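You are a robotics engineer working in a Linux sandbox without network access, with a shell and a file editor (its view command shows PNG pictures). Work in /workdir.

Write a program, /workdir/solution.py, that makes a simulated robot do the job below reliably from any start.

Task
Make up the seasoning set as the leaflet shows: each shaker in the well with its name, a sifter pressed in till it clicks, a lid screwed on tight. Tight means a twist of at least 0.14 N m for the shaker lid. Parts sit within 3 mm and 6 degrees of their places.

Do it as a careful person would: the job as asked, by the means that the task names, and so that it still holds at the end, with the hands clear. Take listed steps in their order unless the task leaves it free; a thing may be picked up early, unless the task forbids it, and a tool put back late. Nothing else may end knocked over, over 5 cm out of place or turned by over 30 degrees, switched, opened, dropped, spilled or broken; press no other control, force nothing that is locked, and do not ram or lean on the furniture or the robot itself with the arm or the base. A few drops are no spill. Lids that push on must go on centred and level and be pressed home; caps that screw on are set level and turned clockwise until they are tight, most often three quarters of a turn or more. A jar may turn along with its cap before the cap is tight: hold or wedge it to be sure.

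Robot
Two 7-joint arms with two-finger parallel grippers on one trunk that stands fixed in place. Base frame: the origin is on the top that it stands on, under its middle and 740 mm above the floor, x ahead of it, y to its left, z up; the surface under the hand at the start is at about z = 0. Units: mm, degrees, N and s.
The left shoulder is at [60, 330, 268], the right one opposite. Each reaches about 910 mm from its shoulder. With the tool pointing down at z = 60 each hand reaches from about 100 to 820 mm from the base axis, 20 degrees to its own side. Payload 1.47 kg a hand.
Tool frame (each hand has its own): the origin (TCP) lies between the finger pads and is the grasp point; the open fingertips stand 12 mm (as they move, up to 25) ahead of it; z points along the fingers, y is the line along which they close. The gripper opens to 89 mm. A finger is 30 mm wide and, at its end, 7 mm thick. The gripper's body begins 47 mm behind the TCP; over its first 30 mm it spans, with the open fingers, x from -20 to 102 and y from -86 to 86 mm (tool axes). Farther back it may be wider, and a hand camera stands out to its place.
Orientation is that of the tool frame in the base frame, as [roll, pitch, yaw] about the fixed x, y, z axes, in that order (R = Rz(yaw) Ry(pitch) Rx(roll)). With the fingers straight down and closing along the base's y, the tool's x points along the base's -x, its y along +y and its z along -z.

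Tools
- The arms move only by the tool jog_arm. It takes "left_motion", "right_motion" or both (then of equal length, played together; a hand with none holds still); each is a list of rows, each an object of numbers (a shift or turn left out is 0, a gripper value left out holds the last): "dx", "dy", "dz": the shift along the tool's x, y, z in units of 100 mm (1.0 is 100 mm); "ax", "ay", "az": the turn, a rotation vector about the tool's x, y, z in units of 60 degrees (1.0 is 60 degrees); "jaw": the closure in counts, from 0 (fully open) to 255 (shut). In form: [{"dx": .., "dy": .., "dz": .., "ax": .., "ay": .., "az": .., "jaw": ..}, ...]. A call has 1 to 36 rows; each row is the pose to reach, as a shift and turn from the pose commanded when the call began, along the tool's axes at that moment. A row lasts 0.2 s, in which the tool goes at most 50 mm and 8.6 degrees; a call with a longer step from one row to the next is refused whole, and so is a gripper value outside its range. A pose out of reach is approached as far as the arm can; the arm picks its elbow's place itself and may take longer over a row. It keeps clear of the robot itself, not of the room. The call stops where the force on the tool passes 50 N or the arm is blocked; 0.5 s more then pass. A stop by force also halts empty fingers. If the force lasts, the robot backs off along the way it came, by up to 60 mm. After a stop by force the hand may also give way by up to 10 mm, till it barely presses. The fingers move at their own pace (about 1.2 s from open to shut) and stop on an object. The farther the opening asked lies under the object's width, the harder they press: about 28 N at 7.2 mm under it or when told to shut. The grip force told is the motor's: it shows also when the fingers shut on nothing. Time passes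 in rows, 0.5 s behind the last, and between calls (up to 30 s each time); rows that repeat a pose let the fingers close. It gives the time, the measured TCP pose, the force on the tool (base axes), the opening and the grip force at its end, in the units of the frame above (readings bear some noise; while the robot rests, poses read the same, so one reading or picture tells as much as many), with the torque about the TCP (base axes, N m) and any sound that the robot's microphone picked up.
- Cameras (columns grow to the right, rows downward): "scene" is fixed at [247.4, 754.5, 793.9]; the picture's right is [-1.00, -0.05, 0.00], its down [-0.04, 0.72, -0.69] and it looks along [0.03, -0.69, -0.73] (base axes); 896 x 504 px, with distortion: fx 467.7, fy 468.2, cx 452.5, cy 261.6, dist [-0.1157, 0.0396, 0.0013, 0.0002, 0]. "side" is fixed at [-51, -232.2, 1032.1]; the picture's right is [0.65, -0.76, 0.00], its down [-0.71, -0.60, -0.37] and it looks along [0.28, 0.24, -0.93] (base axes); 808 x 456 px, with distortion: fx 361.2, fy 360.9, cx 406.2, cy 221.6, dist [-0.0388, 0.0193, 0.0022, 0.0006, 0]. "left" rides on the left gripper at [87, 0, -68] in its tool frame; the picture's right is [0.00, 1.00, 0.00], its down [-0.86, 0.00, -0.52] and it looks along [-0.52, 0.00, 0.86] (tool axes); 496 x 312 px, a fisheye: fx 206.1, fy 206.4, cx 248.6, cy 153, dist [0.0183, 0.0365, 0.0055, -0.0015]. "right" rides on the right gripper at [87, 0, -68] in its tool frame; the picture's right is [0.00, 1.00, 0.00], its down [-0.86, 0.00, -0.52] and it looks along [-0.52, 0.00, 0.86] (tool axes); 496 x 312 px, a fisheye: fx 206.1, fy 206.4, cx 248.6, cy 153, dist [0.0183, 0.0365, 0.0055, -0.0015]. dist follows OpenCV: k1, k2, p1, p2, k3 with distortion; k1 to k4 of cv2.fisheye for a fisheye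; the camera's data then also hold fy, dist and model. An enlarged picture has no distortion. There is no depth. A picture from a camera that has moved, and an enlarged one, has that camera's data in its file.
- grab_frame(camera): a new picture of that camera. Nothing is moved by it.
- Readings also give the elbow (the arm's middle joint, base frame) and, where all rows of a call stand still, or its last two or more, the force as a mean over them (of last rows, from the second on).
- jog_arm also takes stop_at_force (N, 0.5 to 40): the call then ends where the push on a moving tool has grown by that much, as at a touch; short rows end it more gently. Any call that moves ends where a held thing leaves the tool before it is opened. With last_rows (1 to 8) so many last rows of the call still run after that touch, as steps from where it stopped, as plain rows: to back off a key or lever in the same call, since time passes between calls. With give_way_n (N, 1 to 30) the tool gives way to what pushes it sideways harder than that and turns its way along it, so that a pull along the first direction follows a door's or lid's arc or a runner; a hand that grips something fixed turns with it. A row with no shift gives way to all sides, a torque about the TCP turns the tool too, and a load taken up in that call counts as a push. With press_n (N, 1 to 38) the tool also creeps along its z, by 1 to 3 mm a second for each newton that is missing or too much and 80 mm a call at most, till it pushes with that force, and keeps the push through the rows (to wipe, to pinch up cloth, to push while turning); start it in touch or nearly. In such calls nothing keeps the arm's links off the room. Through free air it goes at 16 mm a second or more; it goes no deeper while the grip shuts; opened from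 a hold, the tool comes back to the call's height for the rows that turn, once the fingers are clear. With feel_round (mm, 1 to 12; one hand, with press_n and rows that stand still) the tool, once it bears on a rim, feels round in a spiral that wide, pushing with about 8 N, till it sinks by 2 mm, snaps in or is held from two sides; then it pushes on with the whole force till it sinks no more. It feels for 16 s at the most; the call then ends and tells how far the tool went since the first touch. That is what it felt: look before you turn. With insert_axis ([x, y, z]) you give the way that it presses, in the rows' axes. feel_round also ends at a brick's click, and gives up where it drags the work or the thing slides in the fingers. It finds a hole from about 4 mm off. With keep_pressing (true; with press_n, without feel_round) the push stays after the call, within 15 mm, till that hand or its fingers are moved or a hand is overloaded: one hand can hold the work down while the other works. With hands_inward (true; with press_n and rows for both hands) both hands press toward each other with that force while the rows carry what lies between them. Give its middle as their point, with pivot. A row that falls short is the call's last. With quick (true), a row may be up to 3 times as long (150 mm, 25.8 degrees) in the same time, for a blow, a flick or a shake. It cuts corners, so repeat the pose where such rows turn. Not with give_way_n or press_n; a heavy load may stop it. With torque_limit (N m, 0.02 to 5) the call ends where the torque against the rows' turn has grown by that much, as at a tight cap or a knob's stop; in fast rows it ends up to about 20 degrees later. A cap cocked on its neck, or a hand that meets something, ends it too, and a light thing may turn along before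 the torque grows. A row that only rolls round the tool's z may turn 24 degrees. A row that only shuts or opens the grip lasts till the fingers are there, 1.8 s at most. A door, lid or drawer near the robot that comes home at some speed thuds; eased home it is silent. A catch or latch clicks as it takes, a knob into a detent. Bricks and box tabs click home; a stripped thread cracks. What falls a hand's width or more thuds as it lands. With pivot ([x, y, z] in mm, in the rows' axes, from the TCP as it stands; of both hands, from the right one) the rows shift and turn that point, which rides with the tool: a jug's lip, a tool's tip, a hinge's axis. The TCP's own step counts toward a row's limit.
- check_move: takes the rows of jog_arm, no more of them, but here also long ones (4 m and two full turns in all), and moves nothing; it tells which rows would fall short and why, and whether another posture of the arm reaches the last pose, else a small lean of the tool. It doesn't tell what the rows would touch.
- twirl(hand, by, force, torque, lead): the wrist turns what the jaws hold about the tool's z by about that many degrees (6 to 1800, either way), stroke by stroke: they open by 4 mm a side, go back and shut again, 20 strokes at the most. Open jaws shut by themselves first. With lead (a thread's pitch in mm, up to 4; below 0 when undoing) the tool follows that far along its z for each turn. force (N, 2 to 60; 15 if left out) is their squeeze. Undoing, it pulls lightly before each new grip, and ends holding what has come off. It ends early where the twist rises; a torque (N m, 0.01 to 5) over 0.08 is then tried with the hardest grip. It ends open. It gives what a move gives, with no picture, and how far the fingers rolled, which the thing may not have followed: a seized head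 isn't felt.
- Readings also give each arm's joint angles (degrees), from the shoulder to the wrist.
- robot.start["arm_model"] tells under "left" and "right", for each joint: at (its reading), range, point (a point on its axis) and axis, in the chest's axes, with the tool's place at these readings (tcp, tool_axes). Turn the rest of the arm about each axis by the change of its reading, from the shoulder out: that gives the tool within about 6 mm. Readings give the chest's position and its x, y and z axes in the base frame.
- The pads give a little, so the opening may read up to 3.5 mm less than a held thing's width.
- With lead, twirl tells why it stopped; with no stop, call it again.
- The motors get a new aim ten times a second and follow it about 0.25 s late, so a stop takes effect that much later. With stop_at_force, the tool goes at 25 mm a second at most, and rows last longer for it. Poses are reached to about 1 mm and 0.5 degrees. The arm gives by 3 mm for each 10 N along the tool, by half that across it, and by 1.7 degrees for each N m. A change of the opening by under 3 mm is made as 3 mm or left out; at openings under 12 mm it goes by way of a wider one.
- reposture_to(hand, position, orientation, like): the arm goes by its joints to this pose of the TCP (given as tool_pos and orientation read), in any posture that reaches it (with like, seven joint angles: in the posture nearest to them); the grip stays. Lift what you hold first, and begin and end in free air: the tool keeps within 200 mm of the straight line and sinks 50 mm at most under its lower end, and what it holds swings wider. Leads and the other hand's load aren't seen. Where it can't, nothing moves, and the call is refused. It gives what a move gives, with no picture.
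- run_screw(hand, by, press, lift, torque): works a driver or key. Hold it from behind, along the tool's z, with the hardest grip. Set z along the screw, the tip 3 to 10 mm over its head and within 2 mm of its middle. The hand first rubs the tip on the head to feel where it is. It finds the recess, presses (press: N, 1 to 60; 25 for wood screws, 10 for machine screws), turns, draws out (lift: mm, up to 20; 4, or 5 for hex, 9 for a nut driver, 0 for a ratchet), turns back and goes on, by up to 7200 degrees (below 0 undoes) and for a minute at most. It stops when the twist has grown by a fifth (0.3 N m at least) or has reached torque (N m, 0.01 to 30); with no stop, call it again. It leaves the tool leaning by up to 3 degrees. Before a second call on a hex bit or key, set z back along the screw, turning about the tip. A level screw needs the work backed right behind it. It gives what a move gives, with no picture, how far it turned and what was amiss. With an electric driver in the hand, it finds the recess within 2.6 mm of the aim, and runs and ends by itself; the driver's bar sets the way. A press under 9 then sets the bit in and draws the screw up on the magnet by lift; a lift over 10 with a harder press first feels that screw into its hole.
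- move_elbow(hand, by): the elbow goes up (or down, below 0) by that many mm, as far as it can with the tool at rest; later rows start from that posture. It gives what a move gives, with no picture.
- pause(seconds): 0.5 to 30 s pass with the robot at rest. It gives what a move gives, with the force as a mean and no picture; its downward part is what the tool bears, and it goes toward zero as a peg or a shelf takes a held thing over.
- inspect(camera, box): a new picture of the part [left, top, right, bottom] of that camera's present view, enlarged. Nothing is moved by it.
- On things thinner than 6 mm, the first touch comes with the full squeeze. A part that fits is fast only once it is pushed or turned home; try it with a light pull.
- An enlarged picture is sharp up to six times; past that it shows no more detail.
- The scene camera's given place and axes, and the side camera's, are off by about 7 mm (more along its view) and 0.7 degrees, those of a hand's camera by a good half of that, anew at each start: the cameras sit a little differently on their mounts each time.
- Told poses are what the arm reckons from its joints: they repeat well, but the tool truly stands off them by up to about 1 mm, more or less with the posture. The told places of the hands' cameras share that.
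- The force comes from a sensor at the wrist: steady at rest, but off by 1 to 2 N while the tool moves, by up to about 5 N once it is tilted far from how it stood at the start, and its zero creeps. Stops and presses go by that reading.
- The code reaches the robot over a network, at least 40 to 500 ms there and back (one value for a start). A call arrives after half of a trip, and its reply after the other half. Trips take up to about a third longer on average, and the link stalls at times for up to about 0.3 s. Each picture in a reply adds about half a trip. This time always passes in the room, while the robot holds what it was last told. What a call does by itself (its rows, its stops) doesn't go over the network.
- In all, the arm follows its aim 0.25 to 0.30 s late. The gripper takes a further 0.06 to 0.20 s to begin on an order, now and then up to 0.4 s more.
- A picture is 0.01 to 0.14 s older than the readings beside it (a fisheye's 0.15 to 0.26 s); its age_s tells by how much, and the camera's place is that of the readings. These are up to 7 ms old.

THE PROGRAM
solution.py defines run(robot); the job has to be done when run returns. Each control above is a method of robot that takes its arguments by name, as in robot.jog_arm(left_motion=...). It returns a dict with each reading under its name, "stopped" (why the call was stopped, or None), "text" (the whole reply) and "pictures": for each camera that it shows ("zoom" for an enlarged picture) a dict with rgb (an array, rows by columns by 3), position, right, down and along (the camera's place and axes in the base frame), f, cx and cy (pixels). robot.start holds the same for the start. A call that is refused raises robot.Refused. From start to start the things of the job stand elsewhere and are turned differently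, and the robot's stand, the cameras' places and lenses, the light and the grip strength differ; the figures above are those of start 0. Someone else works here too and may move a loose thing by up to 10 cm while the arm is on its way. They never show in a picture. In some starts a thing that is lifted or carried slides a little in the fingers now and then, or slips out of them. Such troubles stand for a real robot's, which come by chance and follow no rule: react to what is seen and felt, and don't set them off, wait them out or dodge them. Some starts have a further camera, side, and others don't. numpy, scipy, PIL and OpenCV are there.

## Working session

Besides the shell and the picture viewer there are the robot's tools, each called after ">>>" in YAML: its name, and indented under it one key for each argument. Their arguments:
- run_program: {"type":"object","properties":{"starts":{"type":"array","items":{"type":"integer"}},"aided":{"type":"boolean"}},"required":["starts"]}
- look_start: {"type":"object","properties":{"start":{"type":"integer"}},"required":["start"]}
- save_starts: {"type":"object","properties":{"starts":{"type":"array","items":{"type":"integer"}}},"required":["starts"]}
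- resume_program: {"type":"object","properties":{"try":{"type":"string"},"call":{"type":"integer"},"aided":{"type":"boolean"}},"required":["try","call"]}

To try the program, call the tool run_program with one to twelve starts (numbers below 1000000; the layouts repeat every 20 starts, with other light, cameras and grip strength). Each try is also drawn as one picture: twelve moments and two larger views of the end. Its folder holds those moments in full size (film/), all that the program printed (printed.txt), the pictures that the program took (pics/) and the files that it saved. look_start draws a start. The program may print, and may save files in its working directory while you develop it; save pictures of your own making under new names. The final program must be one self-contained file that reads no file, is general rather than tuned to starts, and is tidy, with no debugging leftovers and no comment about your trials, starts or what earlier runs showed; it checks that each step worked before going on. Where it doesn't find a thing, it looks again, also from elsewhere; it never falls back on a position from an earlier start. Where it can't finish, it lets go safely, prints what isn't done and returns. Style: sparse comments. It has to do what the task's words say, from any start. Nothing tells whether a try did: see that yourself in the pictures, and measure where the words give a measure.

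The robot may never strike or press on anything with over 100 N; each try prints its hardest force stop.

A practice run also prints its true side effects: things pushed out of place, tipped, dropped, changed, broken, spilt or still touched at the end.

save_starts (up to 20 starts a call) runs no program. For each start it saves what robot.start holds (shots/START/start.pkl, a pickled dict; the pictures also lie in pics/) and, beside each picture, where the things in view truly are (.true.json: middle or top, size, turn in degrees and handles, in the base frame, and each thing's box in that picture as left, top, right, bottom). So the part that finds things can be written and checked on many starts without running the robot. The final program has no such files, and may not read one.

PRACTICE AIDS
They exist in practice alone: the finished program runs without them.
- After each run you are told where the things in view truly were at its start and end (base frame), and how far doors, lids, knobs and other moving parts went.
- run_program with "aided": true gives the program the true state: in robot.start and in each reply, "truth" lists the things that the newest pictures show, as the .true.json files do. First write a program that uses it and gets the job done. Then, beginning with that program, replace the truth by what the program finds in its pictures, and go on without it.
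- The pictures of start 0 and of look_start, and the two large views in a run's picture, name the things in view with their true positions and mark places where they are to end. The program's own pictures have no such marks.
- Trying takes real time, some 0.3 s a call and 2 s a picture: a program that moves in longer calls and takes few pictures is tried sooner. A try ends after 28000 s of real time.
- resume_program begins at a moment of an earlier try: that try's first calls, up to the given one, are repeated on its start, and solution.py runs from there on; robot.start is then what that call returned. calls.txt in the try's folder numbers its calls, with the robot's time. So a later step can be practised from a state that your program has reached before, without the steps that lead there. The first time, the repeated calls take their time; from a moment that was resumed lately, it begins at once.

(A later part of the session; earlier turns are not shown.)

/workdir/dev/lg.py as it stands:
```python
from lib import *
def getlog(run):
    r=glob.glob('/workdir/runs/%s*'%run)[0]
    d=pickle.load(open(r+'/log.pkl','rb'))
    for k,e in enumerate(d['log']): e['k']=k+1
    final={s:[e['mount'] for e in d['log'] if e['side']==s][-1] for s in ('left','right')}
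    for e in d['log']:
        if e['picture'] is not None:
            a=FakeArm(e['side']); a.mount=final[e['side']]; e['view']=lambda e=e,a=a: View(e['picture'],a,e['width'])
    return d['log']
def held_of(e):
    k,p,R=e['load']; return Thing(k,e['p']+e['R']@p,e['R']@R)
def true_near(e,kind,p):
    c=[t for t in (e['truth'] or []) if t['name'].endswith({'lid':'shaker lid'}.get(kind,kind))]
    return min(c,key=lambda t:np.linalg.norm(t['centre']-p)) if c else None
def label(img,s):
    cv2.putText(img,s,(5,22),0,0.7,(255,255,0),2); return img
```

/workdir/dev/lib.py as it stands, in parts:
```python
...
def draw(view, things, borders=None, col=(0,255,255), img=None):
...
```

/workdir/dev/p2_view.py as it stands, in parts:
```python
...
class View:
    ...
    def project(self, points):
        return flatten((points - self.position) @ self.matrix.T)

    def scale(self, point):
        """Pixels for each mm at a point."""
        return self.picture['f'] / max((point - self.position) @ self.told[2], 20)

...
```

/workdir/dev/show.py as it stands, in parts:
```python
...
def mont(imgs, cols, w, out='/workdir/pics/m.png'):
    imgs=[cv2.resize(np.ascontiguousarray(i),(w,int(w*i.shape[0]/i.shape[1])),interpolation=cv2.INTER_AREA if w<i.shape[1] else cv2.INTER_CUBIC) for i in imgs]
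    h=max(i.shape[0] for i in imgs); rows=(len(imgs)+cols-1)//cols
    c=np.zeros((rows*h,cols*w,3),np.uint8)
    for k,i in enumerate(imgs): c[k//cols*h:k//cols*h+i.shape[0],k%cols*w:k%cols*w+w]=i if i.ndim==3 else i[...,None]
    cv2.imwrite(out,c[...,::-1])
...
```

>>> run_program:
  starts: [2,8,9,16]
  aided: true

```text
start 2: the program ran to its end; ended at 597 s after 384 calls; force stops 0; side effects: none; picture: runs/018_start2/film.png
truly, at the start (base frame, mm): seasoning block middle [309.0, 91.0, 15.0], turned -92.0 degrees; garlic shaker middle [374.0, 415.0, 46.0], turned -160.0 degrees; paprika shaker middle [312.0, 413.0, 46.0], turned 12.0 degrees; basil shaker middle [394.0, 328.0, 46.0], turned 31.0 degrees; pepper shaker middle [296.0, 346.0, 46.0], turned -156.0 degrees; sifter middle [180.0, -50.0, 6.0], turned -84.0 degrees; sifter middle [253.0, -215.0, 16.0], turned 90.0 degrees; sifter middle [389.0, -200.0, 16.0], turned -33.0 degrees; sifter middle [317.0, -252.0, 16.0], turned 105.0 degrees; shaker lid middle [238.0, -273.0, 20.0], turned 154.0 degrees; shaker lid middle [321.0, -318.0, 20.0], turned -105.0 degrees; shaker lid middle [398.0, -108.0, 20.0], turned -128.0 degrees; shaker lid middle [406.0, -299.0, 20.0], turned 167.0 degrees; lid board middle [325.0, -215.0, 5.0], turned -90.0 degrees; seasoning set leaflet middle [581.0, 173.0, 133.0], turned -79.0 degrees; shaker board middle [303.0, 376.0, 5.0], turned -82.0 degrees
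truly, at the end (base frame, mm): seasoning block middle [309.0, 91.0, 15.0], turned -92.0 degrees; garlic shaker middle [326.0, 203.0, 46.0], turned -2.0 degrees; paprika shaker middle [323.0, 128.0, 46.0], turned 87.0 degrees; basil shaker middle [320.0, 54.0, 46.0], turned -93.0 degrees; pepper shaker middle [317.0, -22.0, 46.0], turned 178.0 degrees; sifter middle [180.0, -50.0, 6.0], turned -84.0 degrees; sifter middle [253.0, -215.0, 16.0], turned 90.0 degrees; sifter middle [269.0, -23.0, 36.0], turned -100.0 degrees; sifter middle [317.0, -252.0, 16.0], turned 105.0 degrees; shaker lid middle [238.0, -273.0, 20.0], turned 154.0 degrees; shaker lid middle [321.0, -318.0, 20.0], turned -105.0 degrees; shaker lid middle [284.0, -84.0, 10.0], turned -45.0 degrees; shaker lid middle [406.0, -299.0, 20.0], turned 167.0 degrees; lid board middle [325.0, -215.0, 5.0], turned -90.0 degrees; basil plant middle [625.0, -511.0, 125.0], turned -90.0 degrees; shaker board middle [303.0, 376.0, 5.0], turned -82.0 degrees
amine: left pepper [297.3 345.7  45.6] tilt 0.0 yaw 24.3 s1.22 m0.89 | truth pepper shaker d=[ 1.3 -0.3 -0.4] tilt 0 yaw -156.0
#216 t315 cpu0.0 take: left p [296.7 345.7  67.6] head -156 slant 0 w 42.1 load [-0.1 -0.  21.9] lean [0. 0.]
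#224 t327 cpu0.4 gauge_load: load [-0.4 -0.5 21.2] lean [ 0.3 -0.3] | truth pepper shaker d=[ 0.7 -0.2  1. ] tilt 0 yaw 178.0
#225 t327 cpu0.1 gauge_seat: pepper [317.9 -21.9  46. ] head 178
   felt down to [317.7 -22.6  47. ] short of goal [-0.4 -0.6  4. ] F [-0.1, 0.1, 0.5]  | truth pepper shaker d=[ 0.7 -0.6  1. ] tilt 1 yaw 178.0
#241 t354 cpu0.5 examine: left sifter [ 254.8 -215.5   16. ] tilt 0.0 yaw 30.1 s0.83 m0.83 | truth sifter d=[ 1.8 -0.5 -0. ] tilt 0 yaw 90.0
there is no pose for it
#257 t388 cpu2.5 examine: left lid [ 239.7 -274.    19.9] tilt 0.0 yaw 1.5 s0.93 m0.94 | truth shaker lid d=[ 1.7 -1.  -0.1] tilt 0 yaw 154.0
there is no pose for it
#271 t412 cpu0.3 examine: right sifter [ 315.  -252.8   16.6] tilt 0.0 yaw 45.1 s0.95 m0.95 | truth sifter d=[-2.  -0.8  0.6] tilt 0 yaw 105.0
there is no pose for it
#277 t422 cpu0.2 examine: right lid [ 319.1 -318.7   20.4] tilt 0.0 yaw 8.6 s0.86 m0.95 | truth shaker lid d=[-1.9 -0.7  0.4] tilt 0 yaw -105.0
there is no pose for it
#284 t433 cpu0.2 examine: right sifter [ 387.3 -200.8   16.5] tilt 0.0 yaw 26.7 s0.98 m0.98 | truth sifter d=[-1.7 -0.8  0.5] tilt 0 yaw -33.0
#291 t445 cpu0.0 take: right p [ 386.9 -200.7   40.5] head -48 slant 0 w 32.5 load [ 0.2 -0.  23.9] lean [0. 0.]
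DROP sifter [270.2 -41.7 105.8] 20.100238465400167
LANDED {'name': 'sifter', 'centre': [270.0, -48.0, 36.0], 'size': [34.0, 34.0, 11.0], 'yaw': -90.0, 'tilt': 0, 'foot_top_z': [30.0, 41.0]}
#333 t514 cpu0.3 examine: left lid [ 399.4 -108.1   20. ] tilt 0.0 yaw 0.9 s0.90 m0.91 | truth shaker lid d=[ 1.4 -0.1 -0. ] tilt 0 yaw -128.0
#340 t526 cpu0.0 take: left p [ 400.2 -108.    39.3] head 166 slant 0 w 41.6 load [ 0.8 -0.  19.2] lean [0. 0.]
DROP lid [273.9 -80.4 119.3] 24.80018886120732
LANDED {'name': 'shaker lid', 'centre': [284.0, -84.0, 10.0], 'size': [42.0, 42.0, 20.0], 'yaw': -45.0, 'tilt': 180, 'foot_top_z': [0.0, 20.0]}
#370 t574 cpu0.2 examine: left sifter [181.1 -50.5   6.1] tilt 0.0 yaw 36.5 s0.90 m0.90 | truth sifter d=[ 1.1 -0.5  0.1] tilt 0 yaw -84.0
there is no pose for it
#384 t597 cpu0.3 examine: right lid [ 404.4 -299.7   20.4] tilt 0.0 yaw 6.6 s0.81 m0.95 | truth shaker lid d=[-1.6 -0.7  0.4] tilt 0 yaw 167.0
there is no pose for it
calls 384 pictures 72 real 352 cpu 59

start 8: the program ran to its end; ended at 806 s after 527 calls; force stops 0; side effects: none; picture: runs/018_start8/film.png
truly, at the start (base frame, mm): seasoning block middle [219.0, 202.0, 15.0], turned -87.0 degrees; garlic shaker middle [322.0, 554.0, 46.0], turned -58.0 degrees; paprika shaker middle [241.0, 522.0, 46.0], turned -4.0 degrees; basil shaker middle [259.0, 437.0, 46.0], turned -95.0 degrees; pepper shaker middle [172.0, 573.0, 46.0], turned 106.0 degrees; sifter middle [153.0, -43.0, 16.0], turned 90.0 degrees; sifter middle [153.0, -115.0, 16.0], turned 90.0 degrees; sifter middle [191.0, -169.0, 16.0], turned 13.0 degrees; sifter middle [225.0, -115.0, 16.0], turned 90.0 degrees; shaker lid middle [85.0, -215.0, 10.0], turned -155.0 degrees;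 shaker lid middle [344.0, -205.0, 16.0], turned 24.0 degrees; shaker lid middle [284.0, 3.0, 17.0], turned -174.0 degrees; shaker lid middle [184.0, -236.0, 16.0], turned -64.0 degrees; seasoning set leaflet middle [480.0, 274.0, 133.0], turned -84.0 degrees; shaker board middle [220.0, 489.0, 5.0], turned -98.0 degrees; lid board middle [225.0, -115.0, 5.0], turned -90.0 degrees
truly, at the end (base frame, mm): seasoning block middle [219.0, 202.0, 15.0], turned -87.0 degrees; garlic shaker middle [225.0, 315.0, 46.0], turned 3.0 degrees; paprika shaker middle [229.0, 241.0, 46.0], turned -87.0 degrees; basil shaker middle [234.0, 166.0, 46.0], turned 3.0 degrees; pepper shaker middle [237.0, 91.0, 46.0], turned 93.0 degrees; sifter middle [153.0, -43.0, 16.0], turned 90.0 degrees; sifter middle [153.0, -115.0, 16.0], turned 90.0 degrees; sifter middle [191.0, -169.0, 16.0], turned 13.0 degrees; sifter middle [191.0, 180.0, 36.0], turned 119.0 degrees; shaker lid middle [85.0, -215.0, 10.0], turned -155.0 degrees; shaker lid middle [197.0, 79.0, 51.0], turned 81.0 degrees; shaker lid middle [63.0, 34.0, 10.0], turned -91.0 degrees; shaker lid middle [298.0, 105.0, 10.0], turned 131.0 degrees; lid board middle [225.0, -115.0, 5.0], turned -90.0 degrees; seasoning set leaflet middle [480.0, 274.0, 133.0], turned -84.0 degrees; shaker board middle [220.0, 489.0, 5.0], turned -98.0 degrees
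.2  40. ] head -90 slant 26 w 41.6 load [ 9.4  0.  20. ] lean [  0. -50.]
DROP lid [162.3 158.3 112.8] 115.00065392181358
LANDED {'name': 'shaker lid', 'centre': [63.0, 34.0, 10.0], 'size': [42.0, 42.0, 20.0], 'yaw': -91.0, 'tilt': 180, 'foot_top_z': [0.0, 20.0]}
#331 t499 cpu0.3 examine: left sifter [ 154.2 -115.4   16.4] tilt 0.0 yaw 29.8 s0.96 m0.96 | truth sifter d=[ 1.2 -0.4  0.4] tilt 0 yaw 90.0
there is no pose for it
#345 t522 cpu0.3 examine: right lid [ 343.9 -204.5   17. ] tilt 15.4 yaw -2.3 s0.90 m0.81 | truth shaker lid d=[-0.1  0.5  1. ] tilt 20 yaw 24.0
   !! go/travel reposture_to reposture_to was refused: it found no way there; nothing moved
   !! go/travel reposture_to reposture_to was refused: it found no way there; nothing moved
   !! go/travel reposture_to reposture_to was refused: it found no way there; nothing moved
   !! go/travel reposture_to reposture_to was refused: it found no way there; nothing moved
#366 t552 cpu0.0 take: left p [ 339.9 -201.8   39.2] head 165 slant 36 w 40.7 load [10.8  0.  19.8] lean [  0. -50.]
DROP lid [195.6  95.7 112. ] 89.9
LANDED {'name': 'shaker lid', 'centre': [197.0, 80.0, 51.0], 'size': [42.0, 42.0, 20.0], 'yaw': 81.0, 'tilt': 131, 'foot_top_z': [25.0, 77.0]}
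#409 t619 cpu0.3 examine: right sifter [ 224.6 -114.    16.8] tilt 0.0 yaw 30.0 s0.98 m0.98 | truth sifter d=[-0.4  1.   0.8] tilt 0 yaw 90.0
#416 t630 cpu0.0 take: right p [ 224.5 -113.9   40.5] head 60 slant 0 w 33.7 load [-0.1  0.  23.7] lean [0. 0.]
DROP sifter [191.3 180.6 106.3] 19.90024106947951
LANDED {'name': 'sifter', 'centre': [191.0, 180.0, 36.0], 'size': [34.0, 34.0, 11.0], 'yaw': 119.0, 'tilt': 0, 'foot_top_z': [30.0, 41.0]}
#470 t719 cpu2.3 examine: left lid [  86.  -215.7    9.4] tilt 0.0 yaw -2.3 s0.91 m0.90 | truth shaker lid d=[ 1.  -0.7 -0.6] tilt 0 yaw -155.0
there is no pose for it
#476 t729 cpu0.3 examine: left sifter [154.  -43.2  16.2] tilt 0.0 yaw 29.8 s0.97 m0.97 | truth sifter d=[ 1.  -0.2  0.2] tilt 0 yaw 90.0
there is no pose for it
#491 t753 cpu0.4 examine: right lid [ 184.  -234.7   17.1] tilt 20.6 yaw -56.0 s0.97 m0.97 | truth shaker lid d=[0.  1.3 1.1] tilt 20 yaw -64.0
#499 t766 cpu0.0 take: right p [ 185.9 -234.6   39.3] head 79 slant 30 w 41.6 load [10.5 -0.  19.7] lean [  0. -50.]
DROP lid [294.4 137.9 120. ] 110.00011938747623
LANDED {'name': 'shaker lid', 'centre': [298.0, 105.0, 10.0], 'size': [42.0, 42.0, 20.0], 'yaw': 131.0, 'tilt': 180, 'foot_top_z': [0.0, 20.0]}
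calls 527 pictures 84 real 458 cpu 57

start 9: the program ran to its end; ended at 675 s after 464 calls; force stops 0; side effects: none; picture: runs/018_start9/film.png
truly, at the start (base frame, mm): seasoning block middle [264.0, 136.0, 15.0], turned -91.0 degrees; garlic shaker middle [344.0, 507.0, 46.0], turned -115.0 degrees; paprika shaker middle [208.0, 462.0, 46.0], turned 156.0 degrees; basil shaker middle [339.0, 370.0, 46.0], turned -124.0 degrees; pepper shaker middle [248.0, 360.0, 46.0], turned 162.0 degrees; sifter middle [203.0, -93.0, 16.0], turned 90.0 degrees; sifter middle [214.0, -202.0, 16.0], turned -141.0 degrees; sifter middle [336.0, -227.0, 16.0], turned -82.0 degrees; sifter middle [359.0, -152.0, 16.0], turned 94.0 degrees; shaker lid middle [161.0, -273.0, 15.0], turned -130.0 degrees; shaker lid middle [248.0, -273.0, 20.0], turned 69.0 degrees; shaker lid middle [342.0, -70.0, 20.0], turned -46.0 degrees; shaker lid middle [346.0, -285.0, 17.0], turned 91.0 degrees; seasoning set leaflet middle [510.0, 203.0, 133.0], turned -85.0 degrees; lid board middle [275.0, -165.0, 5.0], turned -90.0 degrees; basil plant middle [575.0, -461.0, 125.0], turned -90.0 degrees
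truly, at the end (base frame, mm): seasoning block middle [264.0, 136.0, 15.0], turned -91.0 degrees; garlic shaker middle [279.0, 248.0, 46.0], turned -1.0 degrees; paprika shaker middle [276.0, 173.0, 46.0], turned 89.0 degrees; basil shaker middle [275.0, 98.0, 46.0], turned -92.0 degrees; pepper shaker middle [274.0, 23.0, 46.0], turned 89.0 degrees; sifter middle [235.0, -45.0, 11.0], turned 20.0 degrees; sifter middle [214.0, -202.0, 16.0], turned -141.0 degrees; sifter middle [336.0, -227.0, 16.0], turned -82.0 degrees; sifter middle [359.0, -152.0, 16.0], turned 94.0 degrees; shaker lid middle [281.0, -34.0, 20.0], turned 23.0 degrees; shaker lid middle [248.0, -273.0, 20.0], turned 69.0 degrees; shaker lid middle [231.0, 5.0, 40.0], turned 104.0 degrees; shaker lid middle [175.0, 115.0, 10.0], turned -114.0 degrees; lid board middle [275.0, -165.0, 5.0], turned -90.0 degrees; basil plant middle [575.0, -461.0, 125.0], turned -90.0 degrees
01.3   16. ] tilt 0.0 yaw 38.5 s0.86 m0.86 | truth sifter d=[-0.8  0.7 -0. ] tilt 0 yaw -141.0
there is no pose for it
#266 t380 cpu0.3 examine: right lid [ 347.5 -285.    18.1] tilt 20.9 yaw -56.6 s0.93 m0.94 | truth shaker lid d=[ 1.5 -0.   1.1] tilt 20 yaw 91.0
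#274 t393 cpu0.0 take: right p [ 351.8 -284.9   40.6] head 66 slant 32 w 42.0 load [10.8  0.  20.1] lean [  0. -50.]
DROP lid [176.3 242.  114.9] 114.90002623351687
LANDED {'name': 'shaker lid', 'centre': [175.0, 115.0, 10.0], 'size': [42.0, 42.0, 20.0], 'yaw': -114.0, 'tilt': 180, 'foot_top_z': [0.0, 20.0]}
#319 t459 cpu0.3 examine: right sifter [ 337.3 -226.9   16.8] tilt 0.0 yaw 38.2 s0.93 m0.93 | truth sifter d=[1.3 0.1 0.8] tilt 0 yaw -82.0
there is no pose for it
#327 t470 cpu0.4 examine: right lid [ 162.5 -273.4   16.5] tilt 17.5 yaw -113.8 s0.98 m0.97 | truth shaker lid d=[ 1.5 -0.4  1.5] tilt 17 yaw -130.0
#335 t482 cpu0.0 take: right p [ 170.4 -268.7   34.2] head 35 slant 33 w 40.9 load [ 1.9 -0.  19.8] lean [  0. -50.]
DROP lid [230.4 -19.1 106.3] 90.1003861658471
LANDED {'name': 'shaker lid', 'centre': [281.0, -34.0, 20.0], 'size': [42.0, 42.0, 20.0], 'yaw': 23.0, 'tilt': 90, 'foot_top_z': [-5.0, 46.0]}
#371 t534 cpu0.3 examine: left sifter [202.3 -92.5  16.5] tilt 0.0 yaw 30.0 s0.98 m0.97 | truth sifter d=[-0.7  0.5  0.5] tilt 0 yaw 90.0
#378 t546 cpu0.0 take: left p [202.  -92.3  40.2] head -75 slant 0 w 32.5 load [ 0.5 -0.  23.6] lean [0. 0.]
   #382 grip jog_arm [232.9 -41.4 139.5] w 43.5  ['heard: thud']
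DROP sifter [229.8 -49.3 117.4] 19.900241069479417
LANDED {'name': 'sifter', 'centre': [235.0, -45.0, 11.0], 'size': [34.0, 34.0, 11.0], 'yaw': 20.0, 'tilt': 30, 'foot_top_z': [-5.0, 27.0]}
#404 t581 cpu0.3 examine: left lid [341.5 -69.7  19.9] tilt 0.0 yaw -0.1 s0.88 m0.88 | truth shaker lid d=[-0.5  0.3 -0.1] tilt 0 yaw -46.0
#412 t596 cpu0.0 take: left p [342.  -69.1  39.4] head -165 slant 0 w 42.0 load [ 0.5 -0.  19.5] lean [0. 0.]
DROP lid [225.9   8.7 110. ] 24.99999999999999
LANDED {'name': 'shaker lid', 'centre': [231.0, 5.0, 40.0], 'size': [42.0, 42.0, 20.0], 'yaw': 104.0, 'tilt': 0, 'foot_top_z': [30.0, 50.0]}
#450 t654 cpu0.3 examine: right sifter [ 360.5 -151.9   16.9] tilt 0.0 yaw 33.6 s0.99 m0.98 | truth sifter d=[1.5 0.1 0.9] tilt 0 yaw 94.0
there is no pose for it
#464 t675 cpu1.2 examine: left lid [ 247.9 -272.    20. ] tilt 0.0 yaw 0.0 s0.98 m0.98 | truth shaker lid d=[-0.1  1.  -0. ] tilt 0 yaw 69.0
there is no pose for it
calls 464 pictures 82 real 400 cpu 52

start 16: the program ran to its end; ended at 654 s after 419 calls; force stops 0; side effects: none; picture: runs/018_start16/film.png
truly, at the start (base frame, mm): seasoning block middle [314.0, 195.0, 15.0], turned -88.0 degrees; garlic shaker middle [410.0, 399.0, 46.0], turned -35.0 degrees; paprika shaker middle [254.0, 547.0, 46.0], turned -57.0 degrees; basil shaker middle [339.0, 449.0, 46.0], turned -114.0 degrees; pepper shaker middle [274.0, 434.0, 46.0], turned -94.0 degrees; sifter middle [253.0, -43.0, 16.0], turned 90.0 degrees; sifter middle [253.0, -115.0, 16.0], turned 90.0 degrees; sifter middle [391.0, -172.0, 16.0], turned -173.0 degrees; sifter middle [325.0, -115.0, 16.0], turned 90.0 degrees; shaker lid middle [205.0, -194.0, 17.0], turned -177.0 degrees; shaker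 lid middle [281.0, -171.0, 20.0], turned 14.0 degrees; shaker lid middle [390.0, -16.0, 20.0], turned 24.0 degrees; shaker lid middle [322.0, -31.0, 20.0], turned 87.0 degrees; seasoning set leaflet middle [574.0, 272.0, 133.0], turned -90.0 degrees; shaker board middle [320.0, 480.0, 5.0], turned -90.0 degrees; lid board middle [325.0, -115.0, 5.0], turned -90.0 degrees
truly, at the end (base frame, mm): seasoning block middle [314.0, 195.0, 15.0], turned -88.0 degrees; garlic shaker middle [322.0, 307.0, 46.0], turned 2.0 degrees; paprika shaker middle [325.0, 233.0, 46.0], turned -178.0 degrees; basil shaker middle [328.0, 157.0, 46.0], turned -88.0 degrees; pepper shaker middle [330.0, 82.0, 46.0], turned 2.0 degrees; sifter middle [253.0, -43.0, 16.0], turned 90.0 degrees; sifter middle [253.0, -115.0, 16.0], turned 90.0 degrees; sifter middle [391.0, -172.0, 16.0], turned -173.0 degrees; sifter middle [460.0, 144.0, 6.0], turned -36.0 degrees; shaker lid middle [278.0, 69.0, 40.0], turned 5.0 degrees; shaker lid middle [281.0, -171.0, 20.0], turned 14.0 degrees; shaker lid middle [390.0, -16.0, 20.0], turned 24.0 degrees; shaker lid middle [240.0, 277.0, 21.0], turned -25.0 degrees; lid board middle [325.0, -115.0, 5.0], turned -90.0 degrees; shaker board middle [320.0, 480.0, 5.0], turned -90.0 degrees; seasoning set leaflet middle [574.0, 272.0, 133.0], turned -90.0 degrees
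ead 2
   felt down to [330.5  81.7  47.3] short of goal [-0.1 -0.2  4.3] F [0.6, 0.3, -0.1]  | truth pepper shaker d=[ 0.5 -0.3  1.3] tilt 0 yaw 2.0
#238 t354 cpu0.3 examine: left sifter [ 325.5 -115.9   16.4] tilt 0.0 yaw 30.0 s0.97 m0.97 | truth sifter d=[ 0.5 -0.9  0.4] tilt 0 yaw 90.0
there is no pose for it
#253 t380 cpu0.4 examine: right lid [ 203.2 -194.2   17.8] tilt 20.7 yaw -177.7 s0.97 m0.97 | truth shaker lid d=[-1.8 -0.2  0.8] tilt 21 yaw -177.0
#261 t393 cpu0.0 take: right p [ 203.9 -196.4   40.4] head -11 slant 30 w 40.5 load [10.6 -0.  20.2] lean [  0. -50.]
DROP lid [228.8  83.2 114.6] 115.00000000000003
LANDED {'name': 'shaker lid', 'centre': [278.0, 69.0, 40.0], 'size': [42.0, 42.0, 20.0], 'yaw': 5.0, 'tilt': 0, 'foot_top_z': [30.0, 50.0]}
#305 t464 cpu0.3 examine: left sifter [ 253.3 -116.1   16.6] tilt 0.0 yaw 29.9 s0.91 m0.90 | truth sifter d=[ 0.3 -1.1  0.6] tilt 0 yaw 90.0
there is no pose for it
#313 t479 cpu0.4 examine: left lid [ 281.4 -172.    21. ] tilt 0.0 yaw -2.6 s0.78 m0.70 | truth shaker lid d=[ 0.4 -1.   1. ] tilt 0 yaw 14.0
there is no pose for it
#322 t497 cpu0.3 examine: left sifter [ 325.3 -116.2   16.8] tilt 0.0 yaw 30.0 s0.98 m0.97 | truth sifter d=[ 0.3 -1.2  0.8] tilt 0 yaw 90.0
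#329 t509 cpu0.0 take: left p [ 325.2 -115.9   40.6] head 45 slant 0 w 32.3 load [ 0.1  0.  23.6] lean [0. 0.]
DROP sifter [348.7  91.4 106.3] 19.700000000000014
LANDED {'name': 'sifter', 'centre': [460.0, 144.0, 6.0], 'size': [34.0, 34.0, 11.0], 'yaw': -36.0, 'tilt': 180, 'foot_top_z': [0.0, 11.0]}
#363 t564 cpu0.3 examine: left lid [322.5 -32.   20.5] tilt 0.0 yaw 3.7 s0.97 m0.96 | truth shaker lid d=[ 0.5 -1.   0.5] tilt 0 yaw 87.0
#370 t578 cpu0.0 take: left p [322.6 -31.5  38.7] head 34 slant 0 w 41.6 load [-0.4  0.  18.1] lean [0. 0.]
   !! travel reposture_to reposture_to was refused: it found no way there; nothing moved
reposture_to was refused: it found no way there; nothing moved
DROP lid [277.7 373.3 111.1] 25.00168423486301
LANDED {'name': 'shaker lid', 'centre': [240.0, 277.0, 21.0], 'size': [42.0, 42.0, 20.0], 'yaw': -25.0, 'tilt': 90, 'foot_top_z': [-7.0, 49.0]}
#412 t641 cpu0.3 examine: right sifter [ 389.2 -172.8   16.8] tilt 0.0 yaw 6.8 s0.99 m0.98 | truth sifter d=[-1.8 -0.8  0.8] tilt 0 yaw -173.0
there is no pose for it
#419 t653 cpu0.3 examine: right lid [388.5 -16.7  20.7] tilt 0.0 yaw -0.5 s0.90 m0.88 | truth shaker lid d=[-1.5 -0.7  0.7] tilt 0 yaw 24.0
there is no pose for it
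calls 419 pictures 77 real 381 cpu 52
```

```bash
cd /workdir/dev && cat > drops.py <<'E'
from lg import *
def drops(runs=('018_start2','018_start8','018_start9','018_start16')):
    out=[]
    for run in runs:
        L=getlog(run); P=[e for e in L if e['picture'] is not None]
        for i,e in enumerate(P):
            if 'target' in e: out.append(dict(run=run,t=e['target'],far=[x['view']() for x in P[i-3:i-1]],near=[x['view']() for x in P[i-1:i+1]],k=e['k']))
    return out
if __name__=='__main__':
    D=drops(); ims=[]
    for d in D:
        print(d['run'],d['t'])
        ims+=[label(draw(v,[]),'%d t%d'%(len(ims)//2,d['t']['tilt'])) for v in d['near']]
    mont(ims,6,330)
E
python3 drops.py
```

```text
018_start2 {'name': 'sifter', 'centre': [270.0, -48.0, 36.0], 'size': [34.0, 34.0, 11.0], 'yaw': -90.0, 'tilt': 0, 'foot_top_z': [30.0, 41.0]}
018_start2 {'name': 'shaker lid', 'centre': [284.0, -84.0, 10.0], 'size': [42.0, 42.0, 20.0], 'yaw': -45.0, 'tilt': 180, 'foot_top_z': [0.0, 20.0]}
018_start8 {'name': 'shaker lid', 'centre': [63.0, 34.0, 10.0], 'size': [42.0, 42.0, 20.0], 'yaw': -91.0, 'tilt': 180, 'foot_top_z': [0.0, 20.0]}
018_start8 {'name': 'shaker lid', 'centre': [197.0, 80.0, 51.0], 'size': [42.0, 42.0, 20.0], 'yaw': 81.0, 'tilt': 131, 'foot_top_z': [25.0, 77.0]}
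018_start8 {'name': 'sifter', 'centre': [191.0, 180.0, 36.0], 'size': [34.0, 34.0, 11.0], 'yaw': 119.0, 'tilt': 0, 'foot_top_z': [30.0, 41.0]}
018_start8 {'name': 'shaker lid', 'centre': [298.0, 105.0, 10.0], 'size': [42.0, 42.0, 20.0], 'yaw': 131.0, 'tilt': 180, 'foot_top_z': [0.0, 20.0]}
018_start9 {'name': 'shaker lid', 'centre': [175.0, 115.0, 10.0], 'size': [42.0, 42.0, 20.0], 'yaw': -114.0, 'tilt': 180, 'foot_top_z': [0.0, 20.0]}
018_start9 {'name': 'shaker lid', 'centre': [281.0, -34.0, 20.0], 'size': [42.0, 42.0, 20.0], 'yaw': 23.0, 'tilt': 90, 'foot_top_z': [-5.0, 46.0]}
018_start9 {'name': 'sifter', 'centre': [235.0, -45.0, 11.0], 'size': [34.0, 34.0, 11.0], 'yaw': 20.0, 'tilt': 30, 'foot_top_z': [-5.0, 27.0]}
018_start9 {'name': 'shaker lid', 'centre': [231.0, 5.0, 40.0], 'size': [42.0, 42.0, 20.0], 'yaw': 104.0, 'tilt': 0, 'foot_top_z': [30.0, 50.0]}
018_start16 {'name': 'shaker lid', 'centre': [278.0, 69.0, 40.0], 'size': [42.0, 42.0, 20.0], 'yaw': 5.0, 'tilt': 0, 'foot_top_z': [30.0, 50.0]}
018_start16 {'name': 'sifter', 'centre': [460.0, 144.0, 6.0], 'size': [34.0, 34.0, 11.0], 'yaw': -36.0, 'tilt': 180, 'foot_top_z': [0.0, 11.0]}
018_start16 {'name': 'shaker lid', 'centre': [240.0, 277.0, 21.0], 'size': [42.0, 42.0, 20.0], 'yaw': -25.0, 'tilt': 90, 'foot_top_z': [-7.0, 49.0]}
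```

View /workdir/pics/m.png

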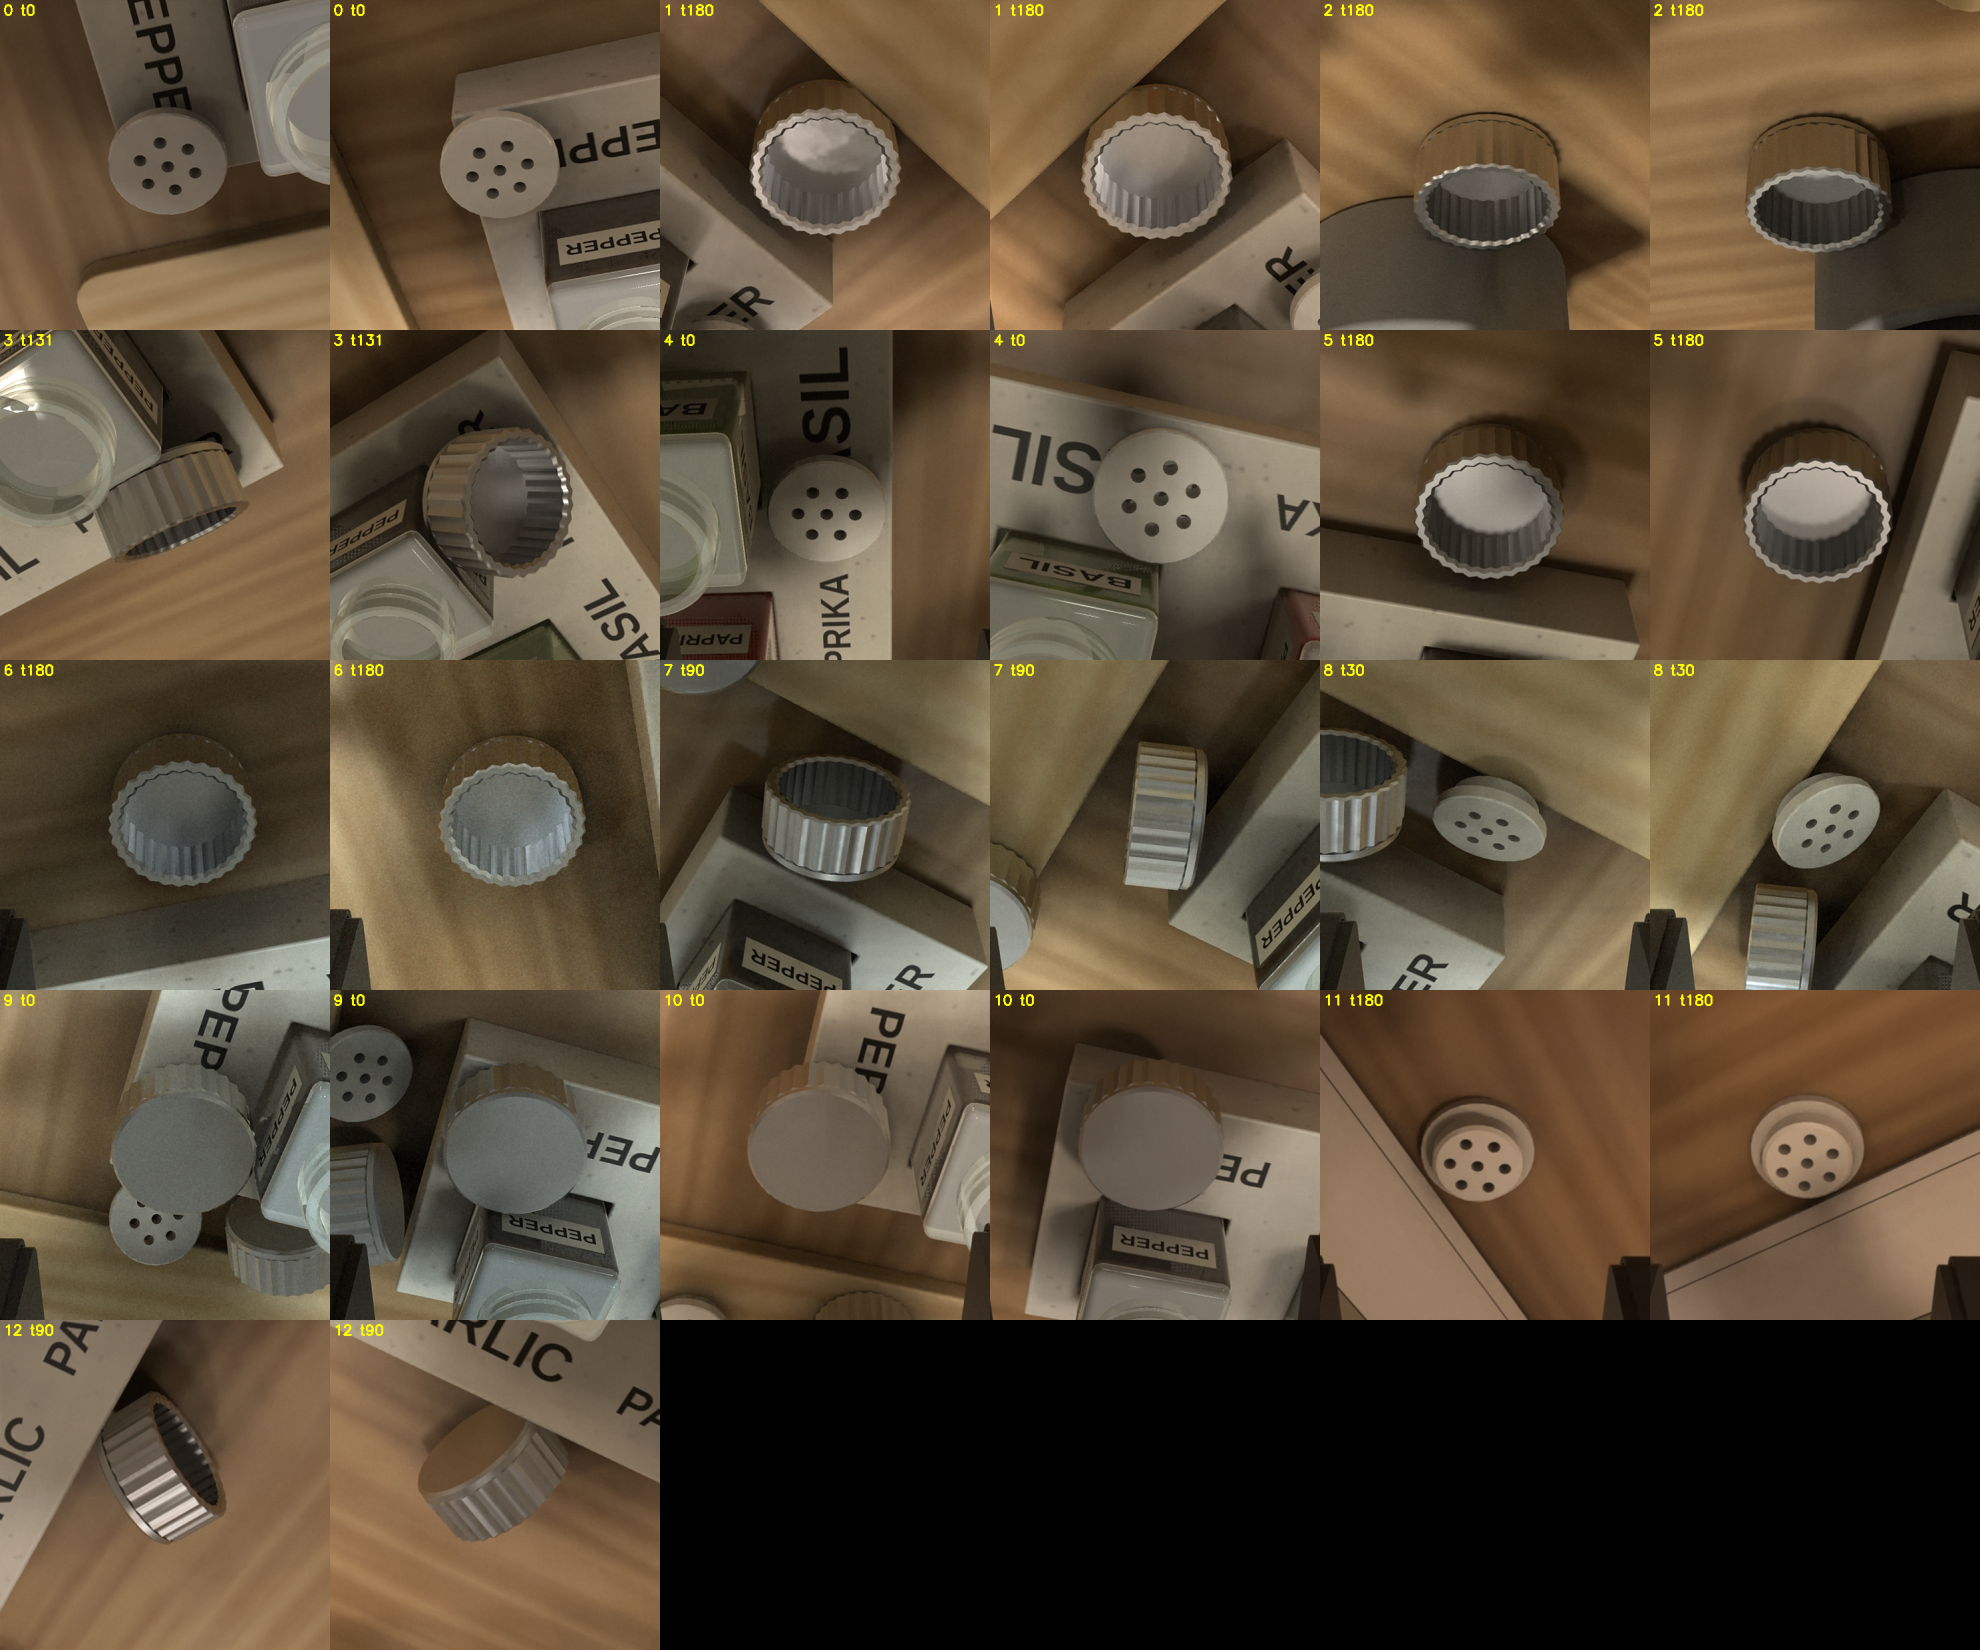

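```bash
cd /workdir/dev && grep -c "slipped out" ../runs/01[78]*/printed.txt; grep -h "did not\|has been moved\|not where\|not readable\|seemed\|finds no way\|fell short\|hangs\|sit well" ../runs/017_start[03]/printed.txt ../runs/018*/printed.txt | sort | uniq -c; cat > t1.py <<'E'
from drops import *
D=drops(); ims=[]
for k in (5,7,11,12):
    d=D[k]
    for v in d['near']:
        u=v.project(np.array(d['t']['centre'])).astype(int); r=int(30*v.scale(np.array(d['t']['centre'])))
        ims.append(draw(v,[])[max(u[1]-r,0):u[1]+r,max(u[0]-r,0):u[0]+r])
mont(ims,4,480)
E
python3 t1.py
```

```text
../runs/017_start0/printed.txt:0
../runs/017_start13/printed.txt:3
../runs/017_start14/printed.txt:0
../runs/017_start3/printed.txt:3
../runs/018_start16/printed.txt:0
../runs/018_start2/printed.txt:0
../runs/018_start8/printed.txt:0
../runs/018_start9/printed.txt:0
      1 the basil is not where it was seen
      1 the fingers did not get round the sifter
      1 the garlic did not go in
```

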